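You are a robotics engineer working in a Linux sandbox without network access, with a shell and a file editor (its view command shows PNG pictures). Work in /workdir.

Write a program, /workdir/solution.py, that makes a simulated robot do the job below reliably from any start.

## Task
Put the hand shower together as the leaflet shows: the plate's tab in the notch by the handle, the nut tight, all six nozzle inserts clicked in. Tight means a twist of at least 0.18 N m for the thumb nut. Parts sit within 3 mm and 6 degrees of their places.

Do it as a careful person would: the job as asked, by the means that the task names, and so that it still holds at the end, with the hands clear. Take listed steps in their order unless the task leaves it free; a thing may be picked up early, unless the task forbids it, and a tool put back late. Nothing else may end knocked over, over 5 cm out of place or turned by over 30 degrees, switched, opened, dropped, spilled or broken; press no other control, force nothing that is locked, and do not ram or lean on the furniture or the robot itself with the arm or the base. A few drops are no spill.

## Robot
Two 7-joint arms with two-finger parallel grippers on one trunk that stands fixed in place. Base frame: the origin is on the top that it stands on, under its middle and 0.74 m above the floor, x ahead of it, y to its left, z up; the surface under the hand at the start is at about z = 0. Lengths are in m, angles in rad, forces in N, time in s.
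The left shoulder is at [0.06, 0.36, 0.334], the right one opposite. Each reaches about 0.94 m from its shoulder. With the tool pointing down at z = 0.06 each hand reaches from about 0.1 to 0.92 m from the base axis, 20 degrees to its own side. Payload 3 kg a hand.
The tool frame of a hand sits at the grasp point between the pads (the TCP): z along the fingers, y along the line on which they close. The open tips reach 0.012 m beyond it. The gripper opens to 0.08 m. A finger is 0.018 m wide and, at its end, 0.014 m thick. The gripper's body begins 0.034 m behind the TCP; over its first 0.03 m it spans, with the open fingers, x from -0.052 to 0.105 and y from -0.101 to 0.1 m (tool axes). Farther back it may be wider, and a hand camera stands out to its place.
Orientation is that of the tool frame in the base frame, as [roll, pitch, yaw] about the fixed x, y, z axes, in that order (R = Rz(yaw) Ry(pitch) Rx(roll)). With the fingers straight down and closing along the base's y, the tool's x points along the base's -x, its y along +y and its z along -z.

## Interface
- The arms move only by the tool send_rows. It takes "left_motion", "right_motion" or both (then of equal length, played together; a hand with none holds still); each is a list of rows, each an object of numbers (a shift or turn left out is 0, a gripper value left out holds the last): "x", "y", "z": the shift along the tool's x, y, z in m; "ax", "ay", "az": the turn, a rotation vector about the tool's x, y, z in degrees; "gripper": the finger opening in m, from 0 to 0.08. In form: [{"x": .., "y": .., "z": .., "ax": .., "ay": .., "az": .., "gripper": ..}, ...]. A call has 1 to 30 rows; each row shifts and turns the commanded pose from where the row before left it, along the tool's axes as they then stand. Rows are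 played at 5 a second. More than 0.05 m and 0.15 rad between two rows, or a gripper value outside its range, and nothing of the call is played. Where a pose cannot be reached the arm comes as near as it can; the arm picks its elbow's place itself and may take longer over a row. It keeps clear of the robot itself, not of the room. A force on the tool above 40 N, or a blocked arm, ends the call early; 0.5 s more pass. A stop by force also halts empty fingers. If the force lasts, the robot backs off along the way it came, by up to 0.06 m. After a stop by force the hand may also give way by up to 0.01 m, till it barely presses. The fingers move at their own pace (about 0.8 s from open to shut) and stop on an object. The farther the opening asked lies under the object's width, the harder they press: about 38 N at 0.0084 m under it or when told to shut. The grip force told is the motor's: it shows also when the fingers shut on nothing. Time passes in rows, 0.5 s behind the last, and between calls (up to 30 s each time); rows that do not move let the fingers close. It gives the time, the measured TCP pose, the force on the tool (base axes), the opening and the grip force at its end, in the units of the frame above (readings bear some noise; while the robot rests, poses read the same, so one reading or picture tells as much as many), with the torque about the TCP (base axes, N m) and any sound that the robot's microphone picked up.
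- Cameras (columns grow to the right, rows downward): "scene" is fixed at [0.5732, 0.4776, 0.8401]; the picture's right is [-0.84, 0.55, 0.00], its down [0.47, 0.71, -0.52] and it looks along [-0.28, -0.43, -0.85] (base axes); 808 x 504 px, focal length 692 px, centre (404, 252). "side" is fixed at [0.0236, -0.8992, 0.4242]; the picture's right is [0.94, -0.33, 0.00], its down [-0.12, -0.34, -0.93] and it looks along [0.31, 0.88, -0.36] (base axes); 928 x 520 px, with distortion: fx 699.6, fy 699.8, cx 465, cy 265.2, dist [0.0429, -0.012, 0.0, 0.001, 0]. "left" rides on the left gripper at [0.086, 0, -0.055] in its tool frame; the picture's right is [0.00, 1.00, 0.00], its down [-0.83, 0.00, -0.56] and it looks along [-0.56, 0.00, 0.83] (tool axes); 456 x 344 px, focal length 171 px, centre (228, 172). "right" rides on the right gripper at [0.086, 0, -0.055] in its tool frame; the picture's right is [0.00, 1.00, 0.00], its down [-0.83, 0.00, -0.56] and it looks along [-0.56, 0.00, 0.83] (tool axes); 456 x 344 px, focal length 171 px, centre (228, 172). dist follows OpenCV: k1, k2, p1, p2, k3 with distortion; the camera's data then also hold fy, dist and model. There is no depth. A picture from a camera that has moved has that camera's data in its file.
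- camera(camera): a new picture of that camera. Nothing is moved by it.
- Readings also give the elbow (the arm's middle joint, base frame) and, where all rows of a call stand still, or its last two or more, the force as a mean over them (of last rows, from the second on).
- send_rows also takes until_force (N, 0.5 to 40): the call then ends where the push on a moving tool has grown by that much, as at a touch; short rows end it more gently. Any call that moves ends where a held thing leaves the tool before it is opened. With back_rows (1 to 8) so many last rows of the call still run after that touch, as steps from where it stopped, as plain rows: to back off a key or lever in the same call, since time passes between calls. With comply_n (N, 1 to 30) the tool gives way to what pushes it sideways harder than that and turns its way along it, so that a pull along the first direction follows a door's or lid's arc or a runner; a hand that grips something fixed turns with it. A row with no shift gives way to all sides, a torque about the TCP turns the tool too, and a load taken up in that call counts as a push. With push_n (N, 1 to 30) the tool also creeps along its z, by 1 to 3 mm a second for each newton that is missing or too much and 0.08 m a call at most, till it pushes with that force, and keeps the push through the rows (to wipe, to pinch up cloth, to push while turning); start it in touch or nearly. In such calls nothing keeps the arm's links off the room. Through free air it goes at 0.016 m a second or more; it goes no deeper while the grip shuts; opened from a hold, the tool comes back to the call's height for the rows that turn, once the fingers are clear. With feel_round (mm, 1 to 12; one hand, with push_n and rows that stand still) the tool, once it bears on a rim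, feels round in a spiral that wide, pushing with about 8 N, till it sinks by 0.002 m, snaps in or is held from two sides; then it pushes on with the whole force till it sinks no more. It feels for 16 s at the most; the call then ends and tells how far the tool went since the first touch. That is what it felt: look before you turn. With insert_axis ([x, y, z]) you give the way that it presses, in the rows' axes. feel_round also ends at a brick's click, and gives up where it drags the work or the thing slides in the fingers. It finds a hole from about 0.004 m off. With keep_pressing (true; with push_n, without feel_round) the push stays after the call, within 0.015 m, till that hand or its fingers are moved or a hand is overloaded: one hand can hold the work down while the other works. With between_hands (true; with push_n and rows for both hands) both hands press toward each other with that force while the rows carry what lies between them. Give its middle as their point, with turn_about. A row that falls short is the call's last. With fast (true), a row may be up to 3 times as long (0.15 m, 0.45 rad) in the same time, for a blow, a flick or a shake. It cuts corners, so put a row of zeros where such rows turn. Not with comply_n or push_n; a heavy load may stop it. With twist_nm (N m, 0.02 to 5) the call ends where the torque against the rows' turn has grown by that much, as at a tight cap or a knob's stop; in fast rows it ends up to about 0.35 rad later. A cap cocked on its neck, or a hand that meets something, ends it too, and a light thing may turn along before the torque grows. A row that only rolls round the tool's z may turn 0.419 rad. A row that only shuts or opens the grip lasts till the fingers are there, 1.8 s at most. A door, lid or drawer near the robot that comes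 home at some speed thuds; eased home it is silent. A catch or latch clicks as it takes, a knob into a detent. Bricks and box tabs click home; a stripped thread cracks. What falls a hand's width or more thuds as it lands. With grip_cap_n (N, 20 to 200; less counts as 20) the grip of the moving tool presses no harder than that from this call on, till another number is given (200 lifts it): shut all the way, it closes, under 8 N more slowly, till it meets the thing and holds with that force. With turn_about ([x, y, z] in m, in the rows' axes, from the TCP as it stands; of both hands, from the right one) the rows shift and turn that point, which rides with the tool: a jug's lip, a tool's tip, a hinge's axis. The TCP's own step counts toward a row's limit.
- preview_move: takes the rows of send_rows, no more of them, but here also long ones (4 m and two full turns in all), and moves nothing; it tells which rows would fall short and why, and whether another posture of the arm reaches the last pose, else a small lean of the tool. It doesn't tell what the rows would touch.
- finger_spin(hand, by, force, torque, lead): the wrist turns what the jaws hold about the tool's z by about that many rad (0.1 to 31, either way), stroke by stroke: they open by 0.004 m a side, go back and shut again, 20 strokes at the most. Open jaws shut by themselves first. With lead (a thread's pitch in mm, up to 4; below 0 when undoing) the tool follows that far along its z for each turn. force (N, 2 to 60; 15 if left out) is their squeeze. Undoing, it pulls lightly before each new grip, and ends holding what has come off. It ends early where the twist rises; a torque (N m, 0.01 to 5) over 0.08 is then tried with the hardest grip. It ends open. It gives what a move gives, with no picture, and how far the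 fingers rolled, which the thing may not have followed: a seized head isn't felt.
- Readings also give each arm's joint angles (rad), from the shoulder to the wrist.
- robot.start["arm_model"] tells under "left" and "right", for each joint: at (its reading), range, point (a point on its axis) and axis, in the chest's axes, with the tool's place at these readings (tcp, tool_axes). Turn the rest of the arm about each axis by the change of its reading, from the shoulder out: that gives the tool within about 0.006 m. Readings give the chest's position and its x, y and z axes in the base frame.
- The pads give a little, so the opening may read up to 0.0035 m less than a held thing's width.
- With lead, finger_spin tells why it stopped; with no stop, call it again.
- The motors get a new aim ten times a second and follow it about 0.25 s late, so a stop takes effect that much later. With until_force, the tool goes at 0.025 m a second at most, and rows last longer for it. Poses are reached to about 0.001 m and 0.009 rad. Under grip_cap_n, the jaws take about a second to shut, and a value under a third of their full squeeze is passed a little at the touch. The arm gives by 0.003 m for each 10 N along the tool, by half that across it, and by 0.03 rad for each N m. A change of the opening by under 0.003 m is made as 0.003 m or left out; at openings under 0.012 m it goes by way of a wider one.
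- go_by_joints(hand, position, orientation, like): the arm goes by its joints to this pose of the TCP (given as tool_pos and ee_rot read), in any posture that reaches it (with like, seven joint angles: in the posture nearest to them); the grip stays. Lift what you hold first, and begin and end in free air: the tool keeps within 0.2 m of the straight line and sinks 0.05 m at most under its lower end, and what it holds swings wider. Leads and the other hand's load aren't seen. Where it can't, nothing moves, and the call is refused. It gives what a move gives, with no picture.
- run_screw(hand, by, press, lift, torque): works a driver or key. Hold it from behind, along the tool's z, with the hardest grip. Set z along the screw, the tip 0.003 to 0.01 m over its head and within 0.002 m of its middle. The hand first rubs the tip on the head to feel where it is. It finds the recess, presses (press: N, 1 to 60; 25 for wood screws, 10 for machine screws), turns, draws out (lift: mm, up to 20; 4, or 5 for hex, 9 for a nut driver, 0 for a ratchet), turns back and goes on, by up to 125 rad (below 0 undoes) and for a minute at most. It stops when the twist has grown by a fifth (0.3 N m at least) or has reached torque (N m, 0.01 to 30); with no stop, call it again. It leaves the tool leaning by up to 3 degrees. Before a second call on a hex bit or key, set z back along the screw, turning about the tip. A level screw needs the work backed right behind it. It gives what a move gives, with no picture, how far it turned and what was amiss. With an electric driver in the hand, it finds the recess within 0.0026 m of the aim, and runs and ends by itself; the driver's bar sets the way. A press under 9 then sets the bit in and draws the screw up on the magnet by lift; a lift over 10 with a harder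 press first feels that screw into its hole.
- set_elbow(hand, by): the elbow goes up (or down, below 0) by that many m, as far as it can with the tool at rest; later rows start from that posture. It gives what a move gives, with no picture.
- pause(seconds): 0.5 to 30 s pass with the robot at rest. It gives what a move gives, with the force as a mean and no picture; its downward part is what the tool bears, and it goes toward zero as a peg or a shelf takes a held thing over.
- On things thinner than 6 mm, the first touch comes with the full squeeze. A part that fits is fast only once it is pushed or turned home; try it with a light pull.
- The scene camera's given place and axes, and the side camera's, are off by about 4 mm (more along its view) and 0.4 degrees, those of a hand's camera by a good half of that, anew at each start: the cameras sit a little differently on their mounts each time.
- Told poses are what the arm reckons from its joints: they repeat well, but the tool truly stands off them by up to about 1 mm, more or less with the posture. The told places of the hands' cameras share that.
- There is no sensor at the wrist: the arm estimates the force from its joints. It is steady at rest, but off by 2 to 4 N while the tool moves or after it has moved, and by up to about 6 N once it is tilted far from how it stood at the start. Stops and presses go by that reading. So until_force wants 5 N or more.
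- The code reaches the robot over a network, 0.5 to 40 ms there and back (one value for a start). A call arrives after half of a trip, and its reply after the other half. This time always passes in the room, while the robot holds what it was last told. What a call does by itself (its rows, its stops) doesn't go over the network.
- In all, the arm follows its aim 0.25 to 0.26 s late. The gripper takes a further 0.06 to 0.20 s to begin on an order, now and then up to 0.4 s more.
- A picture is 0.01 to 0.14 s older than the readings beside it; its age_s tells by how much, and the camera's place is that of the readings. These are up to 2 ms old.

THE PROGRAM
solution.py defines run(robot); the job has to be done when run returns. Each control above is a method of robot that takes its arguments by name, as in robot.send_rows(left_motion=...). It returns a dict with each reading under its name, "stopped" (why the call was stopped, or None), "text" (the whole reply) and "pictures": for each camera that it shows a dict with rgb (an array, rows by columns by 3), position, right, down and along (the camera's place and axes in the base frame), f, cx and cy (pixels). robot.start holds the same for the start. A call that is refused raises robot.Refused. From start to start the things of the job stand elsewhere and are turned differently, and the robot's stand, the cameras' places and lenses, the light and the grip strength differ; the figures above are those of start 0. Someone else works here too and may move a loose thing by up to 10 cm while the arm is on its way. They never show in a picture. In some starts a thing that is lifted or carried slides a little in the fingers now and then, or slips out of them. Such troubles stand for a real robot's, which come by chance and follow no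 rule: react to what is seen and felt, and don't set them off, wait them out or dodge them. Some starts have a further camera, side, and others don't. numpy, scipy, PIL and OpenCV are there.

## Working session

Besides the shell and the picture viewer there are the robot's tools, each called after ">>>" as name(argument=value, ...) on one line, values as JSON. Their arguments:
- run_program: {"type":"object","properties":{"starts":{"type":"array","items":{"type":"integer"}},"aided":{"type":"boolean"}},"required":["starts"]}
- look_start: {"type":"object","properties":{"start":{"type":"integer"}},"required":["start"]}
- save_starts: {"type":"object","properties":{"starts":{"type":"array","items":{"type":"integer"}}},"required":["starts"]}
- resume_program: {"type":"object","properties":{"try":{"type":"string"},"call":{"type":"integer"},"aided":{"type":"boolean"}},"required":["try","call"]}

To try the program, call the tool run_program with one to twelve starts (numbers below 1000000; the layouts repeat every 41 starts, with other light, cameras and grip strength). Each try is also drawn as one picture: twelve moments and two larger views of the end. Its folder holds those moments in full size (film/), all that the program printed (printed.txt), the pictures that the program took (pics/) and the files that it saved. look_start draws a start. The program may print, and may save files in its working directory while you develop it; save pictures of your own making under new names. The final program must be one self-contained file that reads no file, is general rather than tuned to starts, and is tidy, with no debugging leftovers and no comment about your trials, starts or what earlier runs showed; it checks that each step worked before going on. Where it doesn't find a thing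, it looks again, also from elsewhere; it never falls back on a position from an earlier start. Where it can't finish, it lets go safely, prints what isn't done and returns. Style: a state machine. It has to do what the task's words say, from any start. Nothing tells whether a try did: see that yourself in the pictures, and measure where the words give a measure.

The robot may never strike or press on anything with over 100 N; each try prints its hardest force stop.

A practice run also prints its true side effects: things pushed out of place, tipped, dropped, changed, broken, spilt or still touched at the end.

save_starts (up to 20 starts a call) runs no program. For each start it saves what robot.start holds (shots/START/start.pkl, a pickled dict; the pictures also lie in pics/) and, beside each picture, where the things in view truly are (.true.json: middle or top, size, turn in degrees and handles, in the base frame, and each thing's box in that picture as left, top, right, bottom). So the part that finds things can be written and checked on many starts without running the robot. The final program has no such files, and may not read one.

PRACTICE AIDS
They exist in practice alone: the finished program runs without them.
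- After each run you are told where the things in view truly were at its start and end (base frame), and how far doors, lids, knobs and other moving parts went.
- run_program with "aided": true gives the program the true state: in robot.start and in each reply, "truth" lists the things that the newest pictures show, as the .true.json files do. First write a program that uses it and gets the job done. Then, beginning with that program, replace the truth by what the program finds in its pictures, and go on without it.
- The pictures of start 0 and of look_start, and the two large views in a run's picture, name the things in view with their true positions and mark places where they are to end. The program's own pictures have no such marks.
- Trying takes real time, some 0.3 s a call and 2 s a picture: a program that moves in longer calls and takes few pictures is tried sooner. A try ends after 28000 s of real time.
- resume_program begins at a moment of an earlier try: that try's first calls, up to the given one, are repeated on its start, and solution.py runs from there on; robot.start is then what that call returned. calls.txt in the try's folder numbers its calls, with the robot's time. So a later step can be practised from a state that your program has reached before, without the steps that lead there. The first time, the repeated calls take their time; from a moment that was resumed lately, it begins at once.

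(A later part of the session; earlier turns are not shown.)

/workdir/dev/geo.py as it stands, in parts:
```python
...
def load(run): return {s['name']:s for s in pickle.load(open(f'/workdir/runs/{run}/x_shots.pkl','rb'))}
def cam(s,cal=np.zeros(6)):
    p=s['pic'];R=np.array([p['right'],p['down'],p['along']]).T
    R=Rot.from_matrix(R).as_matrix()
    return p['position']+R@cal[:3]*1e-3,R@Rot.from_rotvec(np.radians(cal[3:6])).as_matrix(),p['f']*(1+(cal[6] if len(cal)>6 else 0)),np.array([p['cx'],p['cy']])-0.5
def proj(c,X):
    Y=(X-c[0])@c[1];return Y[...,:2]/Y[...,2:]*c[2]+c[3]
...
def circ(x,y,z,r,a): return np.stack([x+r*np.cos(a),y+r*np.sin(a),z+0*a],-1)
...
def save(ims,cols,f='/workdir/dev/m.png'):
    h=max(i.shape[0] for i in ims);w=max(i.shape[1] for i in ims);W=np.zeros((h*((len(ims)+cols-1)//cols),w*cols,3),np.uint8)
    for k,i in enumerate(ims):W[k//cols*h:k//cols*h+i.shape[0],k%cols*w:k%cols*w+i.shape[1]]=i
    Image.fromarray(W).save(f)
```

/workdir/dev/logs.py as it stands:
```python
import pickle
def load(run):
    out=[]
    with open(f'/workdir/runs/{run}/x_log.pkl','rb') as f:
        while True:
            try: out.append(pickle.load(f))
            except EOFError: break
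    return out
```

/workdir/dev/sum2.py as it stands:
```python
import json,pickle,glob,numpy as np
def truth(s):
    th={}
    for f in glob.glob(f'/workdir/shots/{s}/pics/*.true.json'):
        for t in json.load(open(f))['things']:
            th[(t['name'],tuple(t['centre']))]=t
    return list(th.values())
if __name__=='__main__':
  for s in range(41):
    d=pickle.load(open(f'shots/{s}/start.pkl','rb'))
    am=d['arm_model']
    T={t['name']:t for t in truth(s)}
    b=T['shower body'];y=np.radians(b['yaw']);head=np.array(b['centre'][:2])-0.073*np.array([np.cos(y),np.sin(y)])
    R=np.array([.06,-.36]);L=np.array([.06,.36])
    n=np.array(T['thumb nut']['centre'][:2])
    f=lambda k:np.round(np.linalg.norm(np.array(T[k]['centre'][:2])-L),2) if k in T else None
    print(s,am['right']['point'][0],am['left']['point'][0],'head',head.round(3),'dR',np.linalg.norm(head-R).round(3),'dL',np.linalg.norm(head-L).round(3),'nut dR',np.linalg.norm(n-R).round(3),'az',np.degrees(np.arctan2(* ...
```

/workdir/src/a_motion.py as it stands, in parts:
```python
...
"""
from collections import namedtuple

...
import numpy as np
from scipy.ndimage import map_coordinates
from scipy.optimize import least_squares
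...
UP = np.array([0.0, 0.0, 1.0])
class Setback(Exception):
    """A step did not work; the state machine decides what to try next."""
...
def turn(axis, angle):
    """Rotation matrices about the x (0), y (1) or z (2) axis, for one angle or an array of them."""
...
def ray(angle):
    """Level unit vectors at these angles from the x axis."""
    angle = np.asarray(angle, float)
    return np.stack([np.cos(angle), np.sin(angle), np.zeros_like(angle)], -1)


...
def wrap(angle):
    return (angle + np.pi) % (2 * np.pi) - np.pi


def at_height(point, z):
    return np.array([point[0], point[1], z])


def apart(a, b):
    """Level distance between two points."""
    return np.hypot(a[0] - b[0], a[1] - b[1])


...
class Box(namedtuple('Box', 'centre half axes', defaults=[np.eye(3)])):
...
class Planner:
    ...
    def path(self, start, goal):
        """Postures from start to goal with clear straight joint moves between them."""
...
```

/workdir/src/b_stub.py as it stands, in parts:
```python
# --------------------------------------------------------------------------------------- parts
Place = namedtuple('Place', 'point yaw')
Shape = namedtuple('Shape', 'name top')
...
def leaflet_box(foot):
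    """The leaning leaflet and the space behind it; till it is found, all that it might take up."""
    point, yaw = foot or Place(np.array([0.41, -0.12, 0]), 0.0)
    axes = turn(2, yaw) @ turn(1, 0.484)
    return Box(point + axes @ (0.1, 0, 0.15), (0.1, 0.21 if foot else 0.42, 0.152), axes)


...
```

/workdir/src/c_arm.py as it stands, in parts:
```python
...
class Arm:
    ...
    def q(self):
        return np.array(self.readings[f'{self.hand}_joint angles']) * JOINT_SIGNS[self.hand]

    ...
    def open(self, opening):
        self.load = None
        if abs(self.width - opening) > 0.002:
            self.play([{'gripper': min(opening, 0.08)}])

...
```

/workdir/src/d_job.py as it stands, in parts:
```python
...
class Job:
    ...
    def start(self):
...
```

View /workdir/dev/m.png

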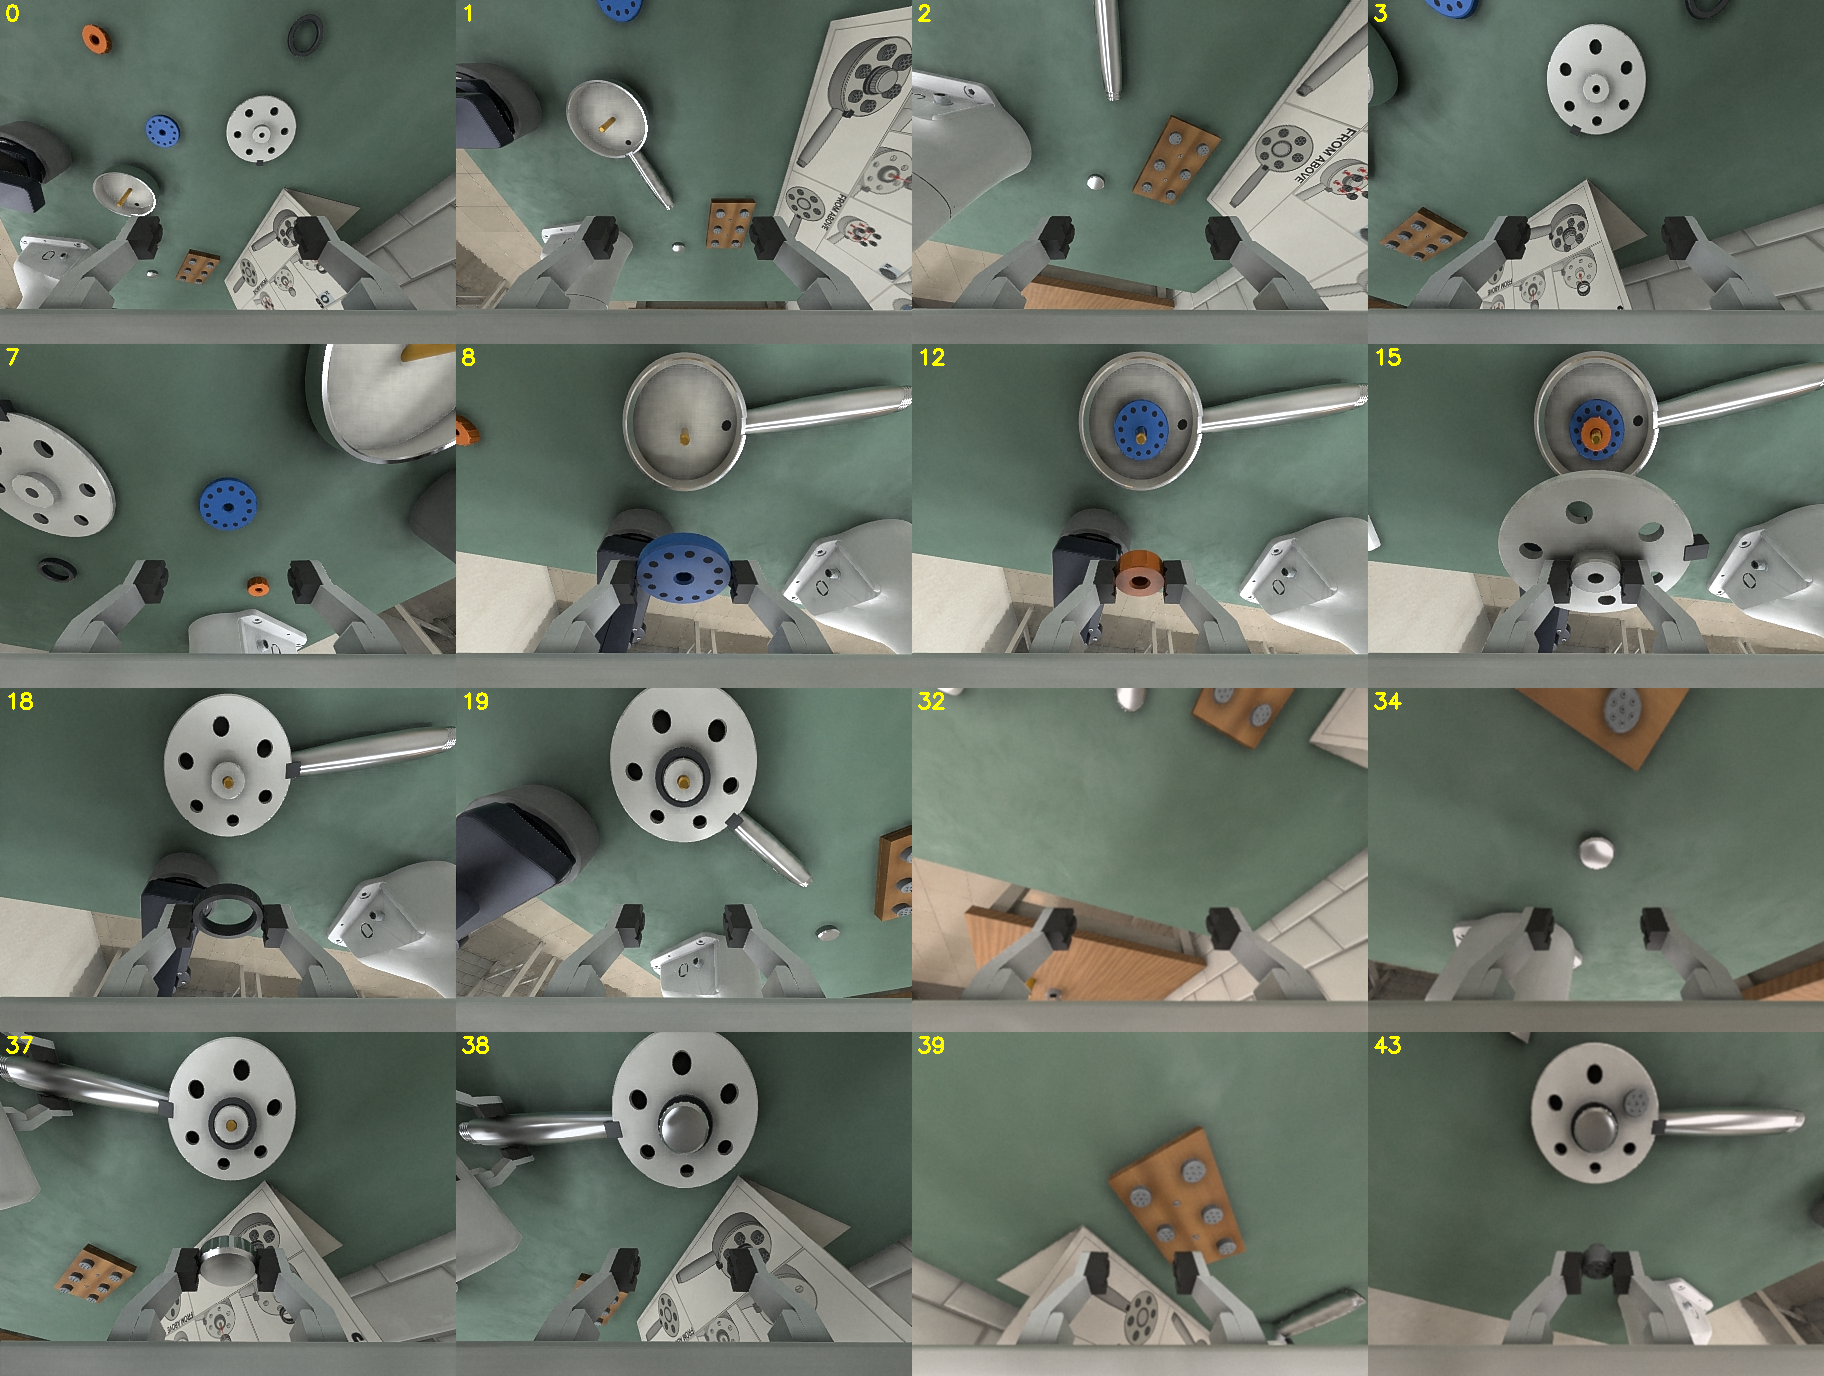

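```bash
cd /workdir; cat > dev/v0.py <<'EOF'
import sys; sys.path.insert(0,'/workdir/dev')
from geo import *
from sum2 import truth
import collections
S=collections.defaultdict(list)
ims=[]
for n in range(44):
    d=pickle.load(open(f'/workdir/shots/{n}/start.pkl','rb'));T=truth(n)
    for h in('left','right'):
        p=d['pictures'][h];c=cam(dict(pic=p));im=np.log(cv2.GaussianBlur(p['rgb'].astype(np.float32),(0,0),.7)+6)
        ch=np.stack([im.mean(2),im[...,1]-(im[...,0]+im[...,2])/2,im[...,2]-im[...,0]],-1)
        def samp(X):
            Y=(X-c[0])@c[1];u=proj(c,X).round().astype(int);ok=(Y[:,2]>0)&(u[:,0]>0)&(u[:,0]<455)&(u[:,1]>0)&(u[:,1]<205)
            return np.median(ch[u[ok,1],u[ok,0]],0) if ok.mean()>.6 else None
        g=ch[:205].reshape(-1,3);m=g[:,1]>np.percentile(g[:,1],90)*.6
        tab=np.median(g[m],0);S['table'].append(tab)
        S['gripper'].append(np.median(ch[322:340,100:350].reshape(-1,3),0)-tab)
        S['gripper abs'].append(np.median(ch[322:340,100:350].reshape(-1,3),0))
        S['table lo'].append(np.percentile(g[m],2,axis=0)-tab);S['table hi'].append(np.percentile(g[m],98,axis=0)-tab)
        a=np.linspace(0,6.28,24)
        for t in T:
            r={'flow disc':.013,'rotor':.008,'face plate':.025,'spray ring':.0175,'thumb nut':.006,'nozzle insert':.003,'shower body':.025,'leaflet':.09}.get(t['name'])
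            if not r: continue
            x,y=t['centre'][:2];z=t['foot_top_z'][1]
            if t['name']=='shower body': x-=.073*np.cos(np.radians(t['yaw']));y-=.073*np.sin(np.radians(t['yaw']));z=.0125
            if t['name']=='face plate': z=.01
            if t['name']=='leaflet': z=.13
            v=samp(circ(x,y,z,r,a))
            if v is not None:S[t['name']].append(v-tab)
            if t['name']=='nozzle insert':
                v=samp(circ(x,y,.014,.02,a))
                if v is not None:S['board'].append(v-tab)
    if n<24: ims.append(d['pictures']['right' if n%2 else 'left']['rgb'][::2,::2])
for k,v in S.items():
    v=np.array(v);print(f'{k:14s}',len(v),*[np.percentile(v[:,i],[0,10,50,90,100]).round(2) for i in range(3)])
save(ims,6)
EOF
python3 dev/v0.py
```

```text
table          88 [4.27 4.41 4.64 4.84 5.07] [0.02 0.13 0.14 0.16 0.19] [-0.1  -0.05  0.02  0.1   0.2 ]
gripper        88 [-0.09  0.17  0.34  0.51  0.6 ] [-0.14 -0.14 -0.13 -0.11  0.  ] [-0.12 -0.1  -0.07 -0.05  0.06]
gripper abs    88 [4.53 4.8  4.97 5.16 5.29] [-0.02 -0.    0.01  0.03  0.06] [-0.17 -0.13 -0.05  0.03  0.16]
table lo       88 [-1.08 -0.48 -0.34 -0.27 -0.2 ] [-0.05 -0.03 -0.03 -0.02 -0.  ] [-0.08 -0.05 -0.03 -0.02 -0.02]
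table hi       88 [0.09 0.13 0.16 0.24 0.34] [0.01 0.02 0.02 0.03 0.14] [0.01 0.01 0.02 0.03 0.14]
nozzle insert  283 [0.04 0.12 0.2  0.28 0.48] [-0.15 -0.14 -0.14 -0.13 -0.13] [-0.11 -0.02 -0.    0.01  0.02]
board          283 [-0.22 -0.17 -0.07  0.08  0.25] [-0.13 -0.11 -0.1  -0.09 -0.08] [-0.78 -0.75 -0.71 -0.65 -0.58]
leaflet        39 [0.29 0.37 0.52 0.68 0.77] [-0.14 -0.13 -0.13 -0.12 -0.12] [-0.15 -0.14 -0.13 -0.11 -0.11]
shower body    9 [0.46 0.48 0.51 0.54 0.55] [-0.13 -0.13 -0.13 -0.12 -0.12] [-0.14 -0.14 -0.14 -0.13 -0.12]
face plate     12 [0.51 0.52 0.64 0.78 0.81] [-0.14 -0.14 -0.14 -0.13 -0.13] [-0.08 -0.08 -0.07 -0.06 -0.05]
spray ring     2 [-0.47 -0.46 -0.44 -0.42 -0.41] [-0.12 -0.11 -0.1  -0.09 -0.09] [0.   0.   0.01 0.01 0.01]
thumb nut      7 [0.29 0.41 0.74 0.83 0.9 ] [-0.14 -0.14 -0.13 -0.11 -0.11] [-0.12 -0.09 -0.05 -0.    0.  ]
flow disc      1 [0.3 0.3 0.3 0.3 0.3] [-0.19 -0.19 -0.19 -0.19 -0.19] [0.78 0.78 0.78 0.78 0.78]
rotor          1 [-0. -0. -0. -0. -0.] [-0.06 -0.06 -0.06 -0.06 -0.06] [-1.48 -1.48 -1.48 -1.48 -1.48]
```

View /workdir/dev/m.png

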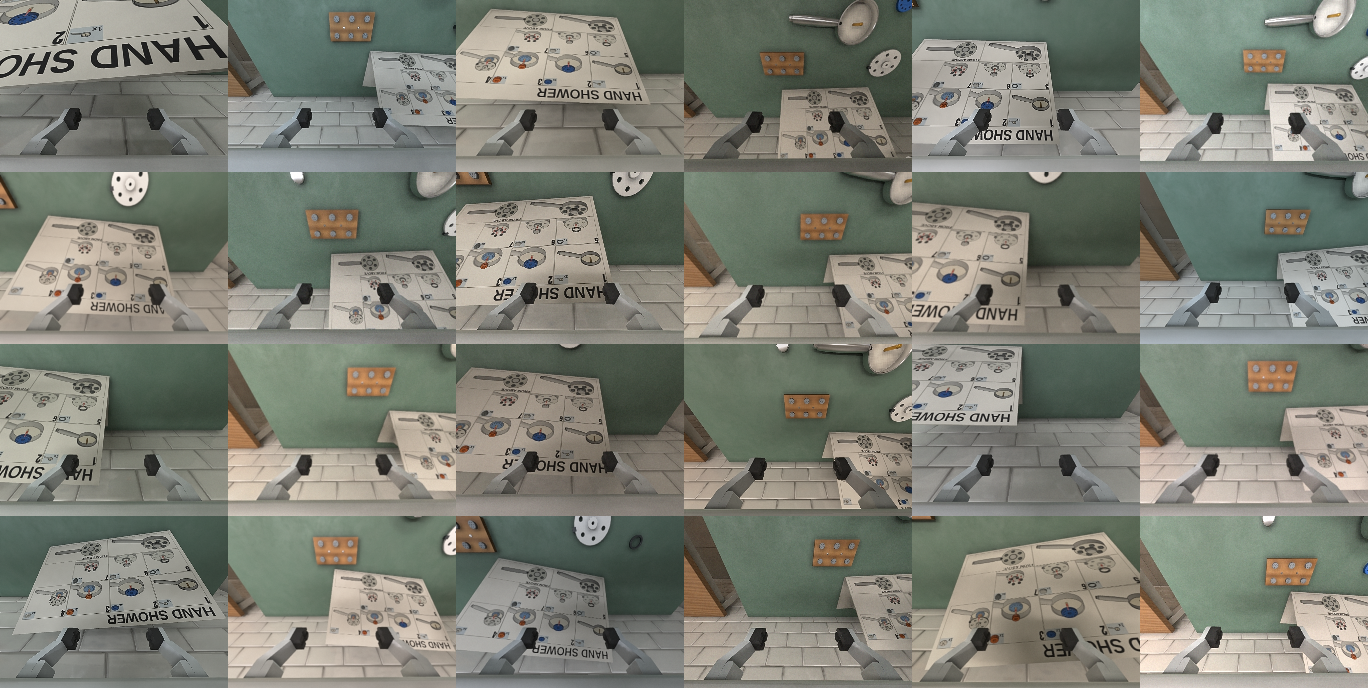

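```bash
cd /workdir; python3 - <<'EOF'
import sys; sys.path.insert(0,'dev')
from logs import load
from geo import *
ims=[]
for run in ('022_start0','022_start7','022_start13','022_start22','019_start1'):
    L=load(run)
    e=[e for e in L if e['stack'][0]=='line_up' and e['load']=='flow disc'][0]
    ims.append(cv2.resize(e['pic']['rgb'][0:160,148:308],None,fx=3.6,fy=3.6,interpolation=cv2.INTER_CUBIC))
L=load('022_start7')
e=[e for e in L if e['stack'][0]=='line_up' and e['load']=='face plate'][0]
ims.append(cv2.resize(e['pic']['rgb'][0:160,148:308],None,fx=3.6,fy=3.6,interpolation=cv2.INTER_CUBIC))
save(ims,3)
EOF
```

```text
Traceback (most recent call last):
  File "<stdin>", line 6, in <module>
  File "/workdir/dev/geo.py", line 7, in load
    def load(run): return {s['name']:s for s in pickle.load(open(f'/workdir/runs/{run}/x_shots.pkl','rb'))}
                                                            ~~~~^^^^^^^^^^^^^^^^^^^^^^^^^^^^^^^^^^^^^^^^^
FileNotFoundError: [Errno 2] No such file or directory: '/workdir/runs/022_start0/x_shots.pkl'
```

View /workdir/dev/m.png

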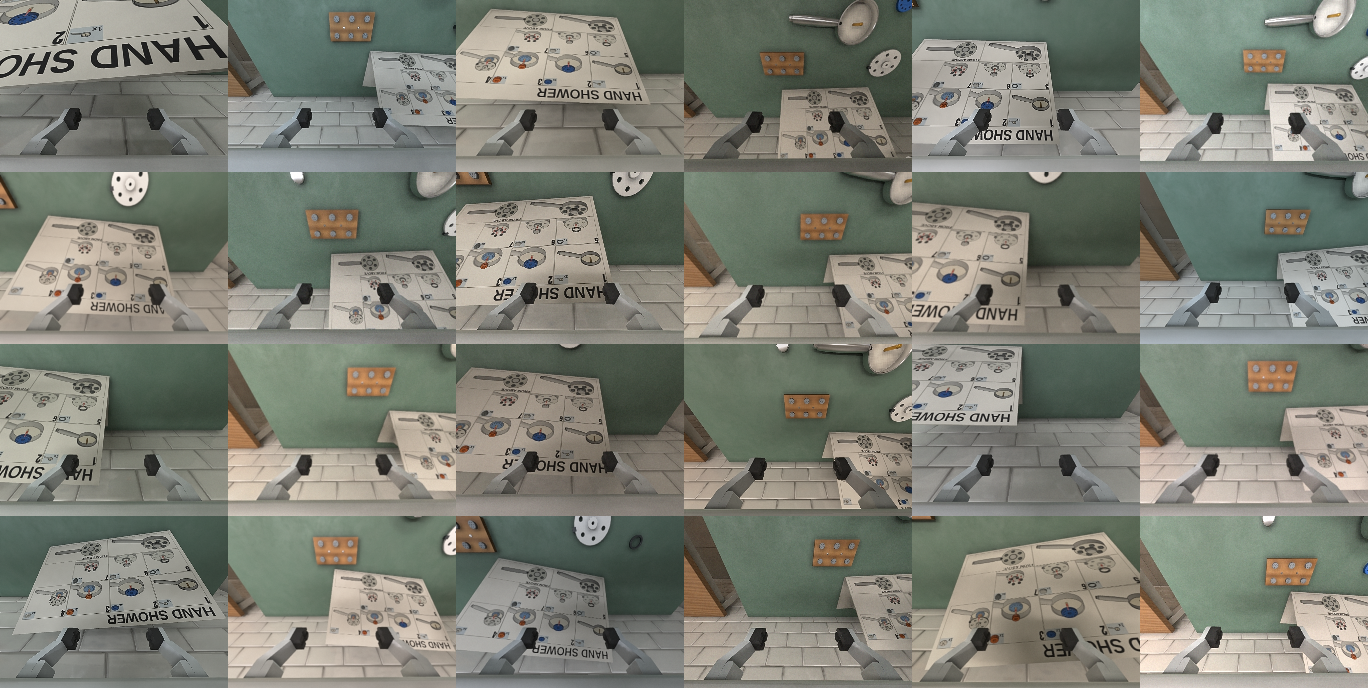

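```bash
cd /workdir; python3 - <<'EOF'
import sys; sys.path.insert(0,'dev')
from geo import *
from logs import load
ims=[]
for run in ('022_start0','022_start7','022_start13','022_start22','019_start1'):
    L=load(run)
    e=[e for e in L if e['stack'][0]=='line_up' and e['load']=='flow disc'][0]
    ims.append(cv2.resize(e['pic']['rgb'][0:160,148:308],None,fx=3,fy=3,interpolation=cv2.INTER_CUBIC))
L=load('022_start7')
e=[e for e in L if e['stack'][0]=='line_up' and e['load']=='face plate'][0]
ims.append(cv2.resize(e['pic']['rgb'][0:160,148:308],None,fx=3,fy=3,interpolation=cv2.INTER_CUBIC))
save(ims,3)
EOF
```

```text
(no output)
```

View /workdir/dev/m.png

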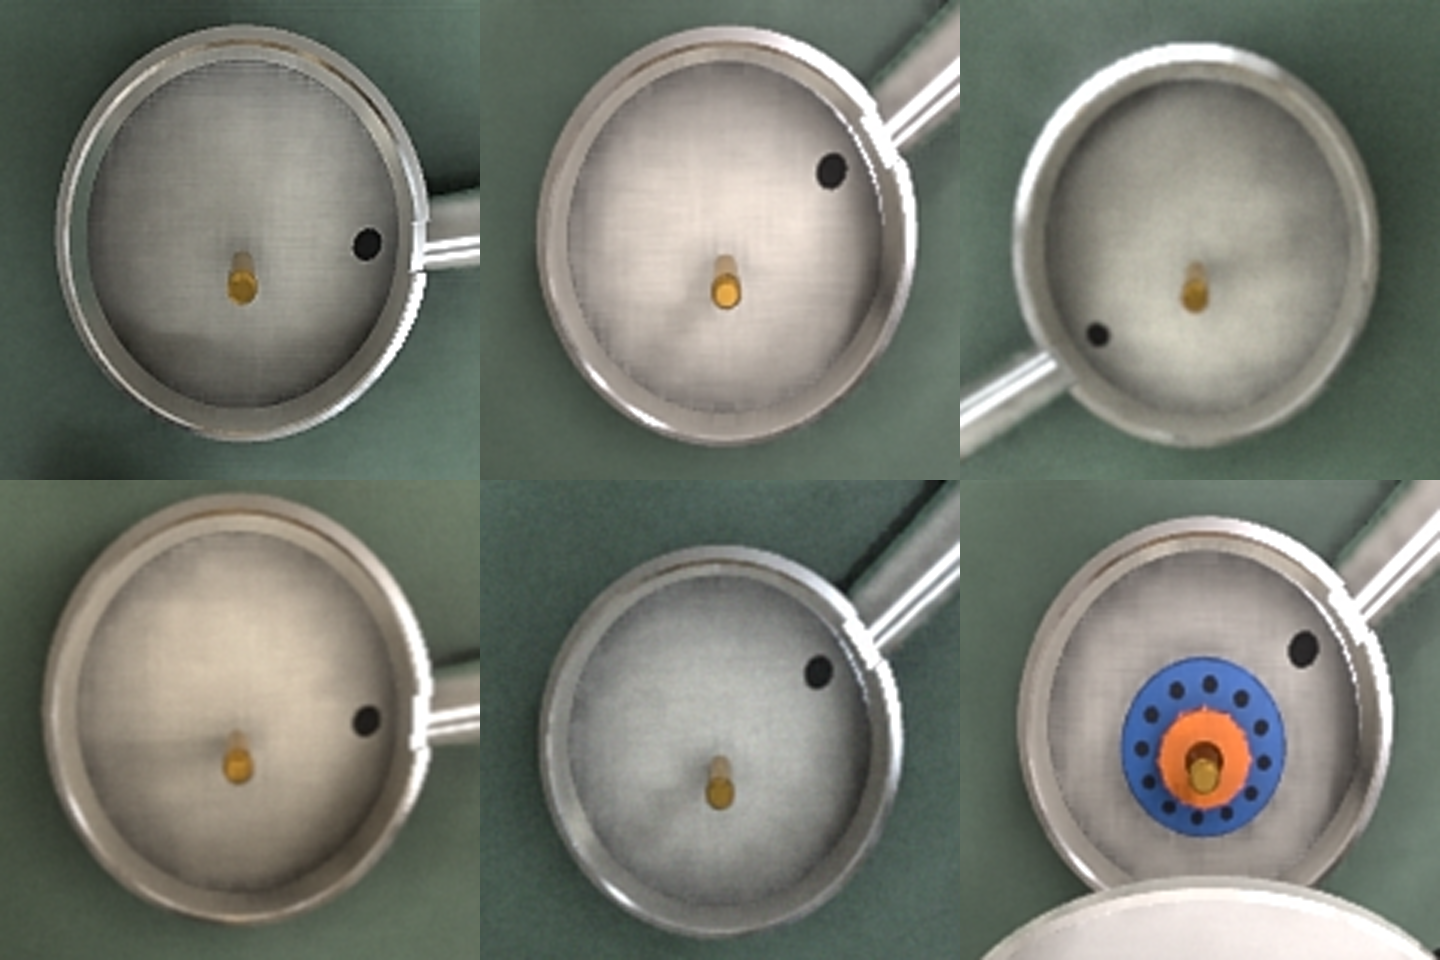

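```bash
cd /workdir; sed -i 's/^from scipy.ndimage import map_coordinates/from scipy.ndimage import gaussian_filter, map_coordinates/; s/^from collections import namedtuple/from collections import namedtuple\nfrom dataclasses import dataclass/' src/a_motion.py
cat > src/b_vision.py <<'EOF'


# --------------------------------------------------------------------------------------- parts

Place = namedtuple('Place', 'point yaw')    # the middle of a thing's foot, and where it points
# Points of a thing, or of its surroundings, that all have one look.
Mark = namedtuple('Mark', 'look points')
# A circle with more of a colour inside than outside; its outline shows at one height on the side
# away from the camera, and at another on the side toward it.
Edge = namedtuple('Edge', 'colour radius far near centre', defaults=[np.zeros(3)])
# Marks are the same all round, and the first lies on the thing itself; pointers tell its yaw.
Shape = namedtuple('Shape', 'marks edges pointers', defaults=[()])

LIGHT, PLAIN, BLUE = np.array([[0.7, 0.7, 0.7], [3.7, -7.4, 3.7], [-1.4, 0, 1.4]])


@dataclass(eq=False)
class Part:
    name: str
    radius: float
    height: float
    width: float    # between the fingers
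    hold: float     # height of the grasp point over the part's foot
    entry: float    # height of the foot where the part first meets the head
    seat: float     # height of the foot once the part is fitted
    shape: Shape


def circle(radius, z, centre=0.0, count=24):
    return centre + radius * ray(np.arange(count) * 2 * np.pi / count) + z * UP


def plate_shape(top, *pointers):
    holes = HOLE_CIRCLE * ray(HOLE_ANGLES)
    return Shape([Mark('white', circle(0.051, top)), Mark('white', circle(0.025, top)),
                  Mark('table', circle(0.064, top - 0.003))],
                 [Edge(LIGHT, 0.0558, top, top - 0.002)] + [Edge(-LIGHT, 0.0061, top, top, hole) for hole in holes],
                 [Mark('not white', circle(0.002, top, holes[:, None], 4).reshape(-1, 3)),
                  Mark('white', HOLE_CIRCLE * ray(HOLE_ANGLES + np.pi / 6) + top * UP),
                  Mark('black', circle(0.0015, top, 0.0585 * ray(0), 6)), *pointers])


HOLE_ANGLES = np.radians([30, 90, 150, 210, 270, 330])
HOLE_CIRCLE = 0.038
HANDLE_WIDTH = 0.026
HANDLE = Mark('other', np.linspace((0.075, 0, 0.022), (0.16, 0, 0.022), 12))
BODY_SHAPE = Shape([Mark('other', circle(0.05, 0.035)), Mark('table', circle(0.063, 0.035)),
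                    Mark('warm', np.linspace((0, 0, 0.035), (0, 0, 0.056), 4))],
                   [Edge(PLAIN, 0.056, 0.034, 0.034), Edge(-LIGHT, 0.0045, 0.0125, 0.0125, 0.042 * ray(0))],
                   [HANDLE])
HEAD_SHAPE = plate_shape(0.04, HANDLE)      # the body once the plate is on it
LEAFLET_MARKS = [Mark('other', np.linspace((0.01, -0.2, 0.02), (0.01, 0.2, 0.02), 21)),
                 Mark('table', np.linspace((-0.012, -0.2, 0), (-0.012, 0.2, 0), 21))] + [
    Mark(look, np.linspace((0.005, side * y, 0.01), (0.03, side * y, 0.057), 4))
    for side in (-1, 1) for look, y in (('other', 0.198), ('table', 0.222))]

DISC = Part('flow disc', 0.027, 0.009, 0.053, 0.0143, 0.057, 0.012, Shape(
    [Mark('blue', circle(0.0245, 0.009)), Mark('blue', circle(0.012, 0.009)), Mark('table', circle(0.034, 0.005))],
    [Edge(BLUE, 0.027, 0.009, 0)]))
ROTOR = Part('rotor', 0.014, 0.012, 0.027, 0.0143, 0.057, 0.021, Shape(
    [Mark('orange', circle(0.0105, 0.012)), Mark('table', circle(0.022, 0.006))],
    [Edge(-BLUE, 0.014, 0.012, 0)]))
PLATE = Part('face plate', 0.058, 0.019, 0.028, 0.0235, 0.057, 0.030, plate_shape(0.01))
RING = Part('spray ring', 0.0203, 0.008, 0.040, 0.0143, 0.057, 0.040, Shape(
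    [Mark('black', circle(0.0175, 0.006)), Mark('table', circle(0.006, 0.004)), Mark('table', circle(0.028, 0.004))],
    [Edge(PLAIN, 0.0203, 0.008, 0), Edge(-PLAIN, 0.0148, 0, 0.008)]))
NUT = Part('thumb nut', 0.017, 0.012, 0.033, 0.0143, 0.058, 0.049, Shape(
    [Mark('grey', circle(0.003, 0.012)), Mark('grey', circle(0.012, 0.012)), Mark('table', circle(0.024, 0.008))],
    [Edge(PLAIN, 0.0165, 0.011, 0.011)]))
INSERT = Part('nozzle insert', 0.01, 0.017, 0.0185, 0.0215, 0.042, 0.032, Shape(
    [Mark('grey', circle(0.003, 0.017)), Mark('grey', circle(0.007, 0.015)), Mark('warm', circle(0.017, 0.01))],
    [Edge(BLUE, 0.01, 0.017, 0.008)]))
INSERT_FOOT = 0.006     # as the inserts stand in their board


def leaflet_box(foot):
    """The leaning leaflet and the space behind it; till it is found, all that it might take up."""
    point, yaw = foot or Place(np.array([0.41, -0.12, 0]), 0.0)
    axes = turn(2, yaw) @ turn(1, 0.484)
    return Box(point + axes @ (0.1, 0, 0.15), (0.1, 0.21 if foot else 0.42, 0.152), axes)


# -------------------------------------------------------------------------------------- vision

CAMERA = np.array([0.086, 0, -0.055])       # in the tool frame
FINGER_ROW = 208                            # the fingers hide the picture from here down
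GOOD_MATCH = 0.55


def ramp(values, none, full):
    return np.clip((values - none) / (full - none), 0, 1)


def grid(centre, reach, step):
    """Level points up to reach from the centre."""
    steps = np.arange(-reach, reach + step / 2, step)
    offsets = np.stack(np.meshgrid(steps, steps, [0]), -1).reshape(-1, 3)
    return centre + offsets[np.linalg.norm(offsets, axis=1) < reach + step / 2]


class View:
    """A hand camera's picture, with its colours taken relative to the table's."""

    def __init__(self, picture, mount):
        self.picture, self.mount = picture, mount
        rgb = picture['rgb'].astype(np.float32) + 6
        red, green, blue = np.log(cv2.GaussianBlur(rgb, (0, 0), 0.8)).transpose(2, 0, 1)
        tints = np.stack([(red + green + blue) / 3, green - (red + blue) / 2, blue - red], -1)
        greenest = np.percentile(tints[:FINGER_ROW, :, 1], 90)
        table = np.median(tints[np.abs(tints[..., 1] - greenest) < 0.05], axis=0)
        light, greener, bluer = (tints - table).transpose(2, 0, 1)
        neutral = table - (0, 0.135, 0.07)
        self.rgb = rgb / np.exp(neutral @ [[1, 1, 1], [-1 / 3, 2 / 3, -1 / 3], [-1 / 2, 0, 1 / 2]])
        untinted = ramp(np.abs(bluer), 0.45, 0.25)
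        plain = ramp(greener, -0.04, -0.09)
        self.looks = {'table': (1 - plain) * untinted, 'blue': ramp(bluer, 0.2, 0.5),
                      'warm': ramp(bluer, -0.25, -0.5), 'orange': ramp(bluer, -0.7, -1.1),
                      'grey': plain * untinted * ramp(light, -0.4, -0.2),
                      'white': plain * untinted * ramp(light, 0.15, 0.4),
                      'black': ramp(greener, -0.02, -0.07) * ramp(light, 0, -0.25)}
        self.looks.update({'other': 1 - self.looks['table'], 'not white': 1 - self.looks['white']})

    def project(self, points, mount=None):
        """Pixel columns and rows of points in the base frame."""
        picture, mount = self.picture, self.mount if mount is None else mount
        told_axes = np.array([picture['right'], picture['down'], picture['along']]).T
        seen = ((points - picture['position']) @ told_axes - mount[:3]) @ Rotation.from_rotvec(mount[3:]).as_matrix()
        centre = np.array([picture['cx'], picture['cy']]) - 0.5
        return centre + picture['f'] * seen[..., :2] / np.maximum(seen[..., 2:], 1e-3)

    def shows(self, pixels):
        return ((pixels > 0) & (pixels < (self.rgb.shape[1] - 1, FINGER_ROW))).all(-1)

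    def match(self, marks, points, yaws=0.0):
        """How well each mark is met (0 to 1) by a thing at these points and yaws."""
        scores = []
        for look, spots in marks:
            pixels = self.project(points[..., None, :] + spots @ turn(2, -np.asarray(yaws)))
            shown = self.shows(pixels)
            columns, rows = np.moveaxis(np.where(shown[..., None], pixels + 0.5, 0).astype(int), -1, 0)
            scores.append(np.where(shown, self.looks[look][rows, columns], 0.4).mean(-1))
        return np.array(scores)

    def find(self, shape, points, most=1):
        """(score, place) for the best matches of a shape among these points."""
        scores, found = self.match(shape.marks, points), []
        merit = scores.min(0) + scores.mean(0)
        for _ in range(most + 2):
            best = np.argmax(merit)
            if merit[best] < 2 * GOOD_MATCH:
                break
            merit[np.linalg.norm(points - points[best], axis=1) < 0.025] = 0
            place = self.refine(shape, Place(points[best], 0.0), with_yaw=False)
            if place and shape.pointers:
                yaws = np.radians(np.arange(-180, 180, 1.0))
                pointing = gaussian_filter(self.match(shape.pointers, place.point, yaws).mean(0), 1.5, mode='wrap')
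                place = self.refine(shape, Place(place.point, yaws[np.argmax(pointing)]))
            if place:
                found.append((self.match([*shape.marks, *shape.pointers], *place).min(), place))
        return sorted([match for match in found if match[0] > GOOD_MATCH], key=lambda match: -match[0])[:most]

    def outline(self, edges, place, window):
        """Trace edges to a fraction of a pixel, up to window pixels from where place puts them.

        Gives their points in the thing's frame, the pixels at which they show, and the normals there.
        """
        point, axes = place.point, turn(2, place.yaw)
        steps = np.arange(-window - 2, window + 2.01, 0.1)
        traces = []
        for colour, radius, far, near, centre in edges:
            outward = circle(1, 0, count=int(np.clip(radius * 3000, 16, 96)))
            rim = centre + radius * outward
            facing = (((self.picture['position'] - point) @ axes - rim) * outward).sum(1) > 0
            rim[:, 2] = np.where(facing, near, far)
            pixels = self.project(point + rim @ axes.T)
            along = self.project(point + (rim + 1e-4 * np.cross(UP, outward)) @ axes.T) - pixels
            normals = along[:, ::-1] * (-1, 1) / np.linalg.norm(along, axis=1, keepdims=True)
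            lines = pixels[:, None] + steps[:, None] * normals[:, None]
            profiles = map_coordinates(self.rgb @ colour, lines.T[::-1], order=1, mode='nearest').T
            fall = -10 * gaussian_filter(profiles, (0.7, 7), order=(0, 1), mode=('wrap', 'nearest'))[:, 20:-20]
            best = fall.argmax(1)
            sharp = (fall.max(1) > 0.06) & (best > 0) & (best < fall.shape[1] - 1) & self.shows(pixels)
            traces.append((rim[sharp], (pixels + steps[20 + best, None] * normals)[sharp], normals[sharp]))
        return [np.concatenate(part) for part in zip(*traces)]

    def misses(self, outline, place, mount=None):
        """By how many pixels a thing at this place misses a traced outline."""
        rim, pixels, normals = outline
        return ((self.project(place.point + rim @ turn(2, -place.yaw), mount) - pixels) * normals).sum(1)

    def refine(self, shape, place, with_yaw=True):
        """The place that fits the shape's edges best, or None where too little of them shows."""
        edges = [edge for edge in shape.edges if with_yaw or not edge.centre.any()]
        for window in (4, 2, 1.5):
            outline, start = self.outline(edges, place, window), place
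            if len(outline[0]) < 16:
                return None
            change = least_squares(lambda x: np.append(self.misses(outline, nudged(start, x)), 0.1 * x),
                                   np.zeros(3), loss='soft_l1', f_scale=0.3).x
            place = nudged(start, change)
        return place


def nudged(place, change):
    """A place shifted by so many mm along x and y, and turned by so many degrees."""
    return Place(place.point + (change[0] / 1000, change[1] / 1000, 0), place.yaw + np.radians(change[2]))


def sight(view, shape, guess, reach):
    """The place of a thing that is up to reach from where it is thought to be, or None."""
    found = view.find(shape, grid(guess.point, reach, 0.002))
    return found[0][1] if found else None


def scan(views, shape, foot=0.0, most=1):
    """The places of such things anywhere in these views, the clearest first."""
    found = [match for view in views
             for match in view.find(shape, grid(at_height(view.picture['position'], foot), 0.36, 0.003), most)]
    places = []
    for _, place in sorted(found, key=lambda match: -match[0]):
        if all(apart(place.point, other.point) > 0.025 for other in places):
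            places.append(place)
    return places[:most]


def find_leaflet(views):
    """The middle of the leaflet's foot, which faces the robot from the far side of the table."""
    x, y, yaws = np.mgrid[0.38:0.62:0.008, -0.45:0.25:0.012, -0.3:0.31:0.05].reshape(3, -1)
    points = np.stack([x, y, 0 * x], 1)
    scores = sum(view.match(LEAFLET_MARKS, points, yaws) - 0.4 for view in views)
    best = np.argmax(scores[:2].sum(0) + 0.3 * scores[2:].sum(0))
    return Place(points[best], yaws[best]) if scores[:2, best].min() > 0.4 else None


def fit_mount(views, shape, places):
    """How the camera sits off its told place, from views of one thing; and that thing's place."""
    outlines = [view.outline(shape.edges, place, 2) for view, place in zip(views, places)]
    usual = np.repeat([0.0023, np.radians(0.25)], 3)

    def misses(x):
        place = nudged(places[-1], x[6:])
        return np.concatenate([x[:6]] + [view.misses(outline, place, usual * x[:6])
                                         for view, outline in zip(views, outlines)])

    fit = least_squares(misses, np.zeros(9), loss='soft_l1', f_scale=0.3)
    if np.median(np.abs(fit.fun)) > 0.4:
        raise Setback('the views do not agree')
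    return usual * fit.x[:6], nudged(places[-1], fit.x[6:])
EOF
cat > dev/vis.py <<'EOF'
import sys,time; sys.path.insert(0,'/workdir/dev')
import logs
exec(compile(''.join(open(f'/workdir/src/{f}.py').read() for f in ('a_motion','b_vision')),'sol','exec'))
from geo import save
np.set_printoptions(precision=2,suppress=True,linewidth=200)
PARTS={p.name:p for p in(DISC,ROTOR,PLATE,RING,NUT,INSERT)}
def true_places(T,name):
    out=[]
    for t in T or []:
        if t['name']==name:
            yaw=np.radians(t['yaw']);back={'shower body':.073,'face plate':.0035}.get(name,0)
            p=at_height(np.array(t['centre'])-back*ray(yaw),t['foot_top_z'][0])
            if name=='leaflet': yaw+=np.pi/2;p=p-.0965*ray(yaw)
            out.append(Place(p,yaw))
    return out
def mounts(L,verbose=False):
    M={}
    for h,name,shape in(('left','face plate',PLATE.shape),('right','shower body',HEAD_SHAPE)):
        E=[e for e in L if e['hand']==h and e['stack'][0]=='calibrate'][-4:]
        M[h]=np.zeros(6)
        if len(E)<4: continue
        V=[View(e['pic'],np.zeros(6)) for e in E];t=[p for e in E for p in true_places(e['truth'],name)][-1]
        P=[sight(v,shape,Place(at_height(t.point,0),0),.03) for v in V]
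        if not all(P): print('no plate',h,P);continue
        M[h],pl=fit_mount(V,shape,P)
        if verbose: print(h,M[h][:3]*1e3,np.degrees(M[h][3:]),'err',(pl.point-t.point)*1e3,round(np.degrees(wrap(pl.yaw-t.yaw)),1),[np.round(np.std(v.misses(v.outline(shape.edges,p,2),pl,M[h])),2) for v,p in zip(V,P)])
    return M
def down_axes(e):
    d=np.array(e['pic']['along'])*[1,1,0];d/=np.linalg.norm(d);return np.array([d,np.cross(UP,d)])
RUNS=['022_start0','022_start7','022_start13','022_start22','019_start1']
EOF
cat > dev/v1.py <<'EOF'
from vis import *
for run in sys.argv[1:] or RUNS:
    L=logs.load(run);print(run);M=mounts(L,True)
    allT=[t for e in L[:3] for t in e['truth']]
    for h,parts in(('left',[DISC,ROTOR,PLATE,RING,None]),('right',[NUT,INSERT])):
        E=[e for e in L if e['hand']==h and e['stack'][0]=='survey'][:3];allT=[t for e in E for t in e['truth']]
        if not E: continue
        V=[View(e['pic'],M[h] if h=='right' else np.zeros(6)) for e in E]
        for p in parts:
            t0=time.time();P=scan(V,p.shape if p else BODY_SHAPE,.006 if p is INSERT else 0,6 if p is INSERT else 1);T=true_places(allT,p.name if p else 'shower body')
            print('   ',p.name if p else 'body',len(P),[round(min(apart(q.point,t.point) for t in T)*1e3,1) if T else q for q in P],[round(np.degrees(wrap(q.yaw-T[0].yaw)),1) for q in P if p in(PLATE,None)],f'{time.time()-t0:.1f}s')
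        if h=='left':
            t0=time.time();q=find_leaflet(V);t=true_places(allT,'leaflet')[0];print('    leaflet',q and ((q.point-t.point)*1e3,round(np.degrees(q.yaw-t.yaw))),f'{time.time()-t0:.1f}s')
EOF
cd dev; export OMP_NUM_THREADS=1; python3 v1.py
```

```text
022_start0
no plate left [Place(point=array([0.34, 0.18, 0.  ]), yaw=np.float64(-1.0995325621178096)), Place(point=array([0.35, 0.18, 0.  ]), yaw=np.float64(-1.098283502481945)), Place(point=array([0.34, 0.18, 0.  ]), yaw=np.float64(-1.1012193751157657)), None]
no plate right [None, None, None, Place(point=array([0.36, 0.11, 0.  ]), yaw=np.float64(-2.55928887222331))]
    flow disc 1 [np.float64(3.3)] [] 1.2s
    rotor 1 [np.float64(3.8)] [] 0.7s
    face plate 1 [np.float64(3.8)] [np.float64(-0.1)] 1.3s
    spray ring 1 [np.float64(3.8)] [] 1.2s
    body 1 [np.float64(5.0)] [np.float64(-0.0)] 1.0s
    leaflet (array([ 3.13, 14.41,  0.  ]), -2) 0.5s
    thumb nut 1 [np.float64(394.1)] [] 1.2s
    nozzle insert 6 [np.float64(0.3), np.float64(0.1), np.float64(0.4), np.float64(0.6), np.float64(0.7), np.float64(0.9)] [] 1.2s
022_start7
no plate left [Place(point=array([ 0.36, -0.04,  0.  ]), yaw=np.float64(-0.5585251902135083)), Place(point=array([ 0.36, -0.04,  0.  ]), yaw=np.float64(-0.5569473041941454)), Place(point=array([ 0.36, -0.04,  0.  ]), yaw=np.float64(-0.5595546971835836)), None]
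no plate right [Place(point=array([0.32, 0.11, 0.  ]), yaw=np.float64(-1.8253924384311078)), None, None, None]
    flow disc 1 [np.float64(1.6)] [] 1.1s
    rotor 1 [np.float64(2.3)] [] 0.7s
    face plate 1 [np.float64(2.8)] [np.float64(0.0)] 1.3s
    spray ring 1 [np.float64(3.0)] [] 1.1s
    body 1 [np.float64(2.4)] [np.float64(0.8)] 0.9s
    leaflet (array([-8.56, 14.37,  0.  ]), -5) 0.4s
    thumb nut 1 [np.float64(1.8)] [] 1.3s
    nozzle insert 6 [np.float64(3.8), np.float64(3.6), np.float64(3.6), np.float64(4.0), np.float64(4.2), np.float64(3.4)] [] 1.3s
022_start13
no plate left [Place(point=array([0.3 , 0.04, 0.  ]), yaw=np.float64(-1.0124808775611647)), Place(point=array([0.3 , 0.05, 0.  ]), yaw=np.float64(-1.0099358924194968)), Place(point=array([0.3 , 0.05, 0.  ]), yaw=np.float64(-1.0122150142254858)), None]
no plate right [Place(point=array([0.29, 0.11, 0.  ]), yaw=np.float64(-1.8523718417962418)), None, None, None]
    flow disc 1 [np.float64(1.9)] [] 1.3s
    rotor 1 [np.float64(0.4)] [] 0.9s
    face plate 1 [np.float64(2.0)] [np.float64(0.1)] 1.4s
    spray ring 1 [np.float64(1.3)] [] 1.2s
    body 1 [np.float64(0.6)] [np.float64(-0.1)] 0.9s
    leaflet (array([-11.63,   5.95,   0.  ]), 0) 0.5s
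    thumb nut 1 [np.float64(2.9)] [] 1.2s
    nozzle insert 6 [np.float64(1.5), np.float64(1.5), np.float64(1.6), np.float64(1.6), np.float64(1.8), np.float64(1.6)] [] 1.3s
022_start22
no plate left [Place(point=array([0.34, 0.  , 0.  ]), yaw=np.float64(-1.2336695657540109)), None, Place(point=array([0.35, 0.  , 0.  ]), yaw=np.float64(-1.2546582399240294)), None]
no plate right [Place(point=array([0.3 , 0.11, 0.  ]), yaw=np.float64(-1.9674146235776904)), None, None, None]
    flow disc 1 [np.float64(5.5)] [] 1.1s
    rotor 0 [] [] 0.8s
    face plate 1 [np.float64(2.8)] [np.float64(0.3)] 1.3s
    spray ring 1 [np.float64(3.4)] [] 1.9s
    body 0 [] [] 1.4s
    leaflet (array([-7.44,  5.43,  0.  ]), 1) 0.5s
    thumb nut 1 [np.float64(376.0)] [] 1.2s
    nozzle insert 6 [np.float64(1.9), np.float64(2.2), np.float64(2.6), np.float64(2.3), np.float64(1.9), np.float64(2.1)] [] 1.2s
019_start1
no plate left [Place(point=array([ 0.35, -0.02,  0.  ]), yaw=np.float64(-1.2307776935340855)), Place(point=array([ 0.35, -0.02,  0.  ]), yaw=np.float64(-1.2306688352982615)), Place(point=array([ 0.35, -0.02,  0.  ]), yaw=np.float64(-1.2312579571814801)), None]
no plate right [Place(point=array([0.29, 0.11, 0.  ]), yaw=np.float64(-1.7777328454071295)), None, None, None]
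    flow disc 1 [np.float64(7.1)] [] 1.1s
    rotor 1 [np.float64(6.6)] [] 0.7s
    face plate 1 [np.float64(5.2)] [np.float64(-0.5)] 1.3s
    spray ring 1 [np.float64(4.2)] [] 1.3s
    body 1 [np.float64(4.3)] [np.float64(0.1)] 0.8s
    leaflet (array([-10.63,  -6.05,   0.  ]), -3) 0.4s
    thumb nut 1 [np.float64(4.5)] [] 1.2s
    nozzle insert 6 [np.float64(2.8), np.float64(3.9), np.float64(5.3), np.float64(2.7), np.float64(5.3), np.float64(4.0)] [] 1.3s
```

```bash
cd /workdir/dev; cat > v2.py <<'EOF'
from vis import *
ims=[]
for run in RUNS[:2]:
    L=logs.load(run)
    for e in L:
        if e['stack'][0]=='calibrate':
            v=View(e['pic'],np.zeros(6));name,sh=('face plate',PLATE.shape) if e['hand']=='left' else ('shower body',HEAD_SHAPE)
            t=true_places(e['truth'],name)
            if t:
                q=v.refine(sh,Place(at_height(t[0].point,0),t[0].yaw));print(run,e['n'],v.match([*sh.marks,*sh.pointers],*q))
            if run==RUNS[0]: ims.append(e['pic']['rgb'])
L=logs.load('022_start22');ims+=[e['pic']['rgb'] for e in L[:3]]
L=logs.load('022_start0');ims+=[L[31]['pic']['rgb']]
save(ims,4)
EOF
python3 v2.py
```

```text
022_start0 3 [0.99 1.   0.99 1.   1.   1.  ]
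022_start0 4 [0.88 1.   0.83 1.   1.   1.  ]
022_start0 5 [0.83 1.   0.78 0.95 1.   1.  ]
022_start0 6 [0.93 1.   0.85 1.   1.   0.4 ]
022_start0 27 [0.96 0.91 0.96 1.   1.   0.3  0.45]
022_start0 28 [0.96 0.46 0.86 1.   1.   1.   0.9 ]
022_start0 29 [0.93 0.75 0.85 1.   1.   0.4  0.4 ]
022_start0 30 [0.96 0.8  0.86 1.   1.   1.   0.6 ]
022_start7 3 [0.99 1.   0.96 1.   1.   1.  ]
022_start7 4 [0.91 0.87 0.83 1.   0.96 1.  ]
022_start7 5 [0.83 1.   0.78 1.   1.   1.  ]
022_start7 6 [0.95 1.   0.88 1.   1.   0.4 ]
022_start7 22 [0.96 0.78 0.94 1.   1.   1.   0.7 ]
022_start7 23 [0.96 0.45 0.85 1.   0.99 0.77 1.  ]
022_start7 24 [0.88 0.69 0.85 1.   1.   0.99 0.4 ]
022_start7 25 [0.96 0.6  0.91 1.   1.   0.7  0.4 ]
```

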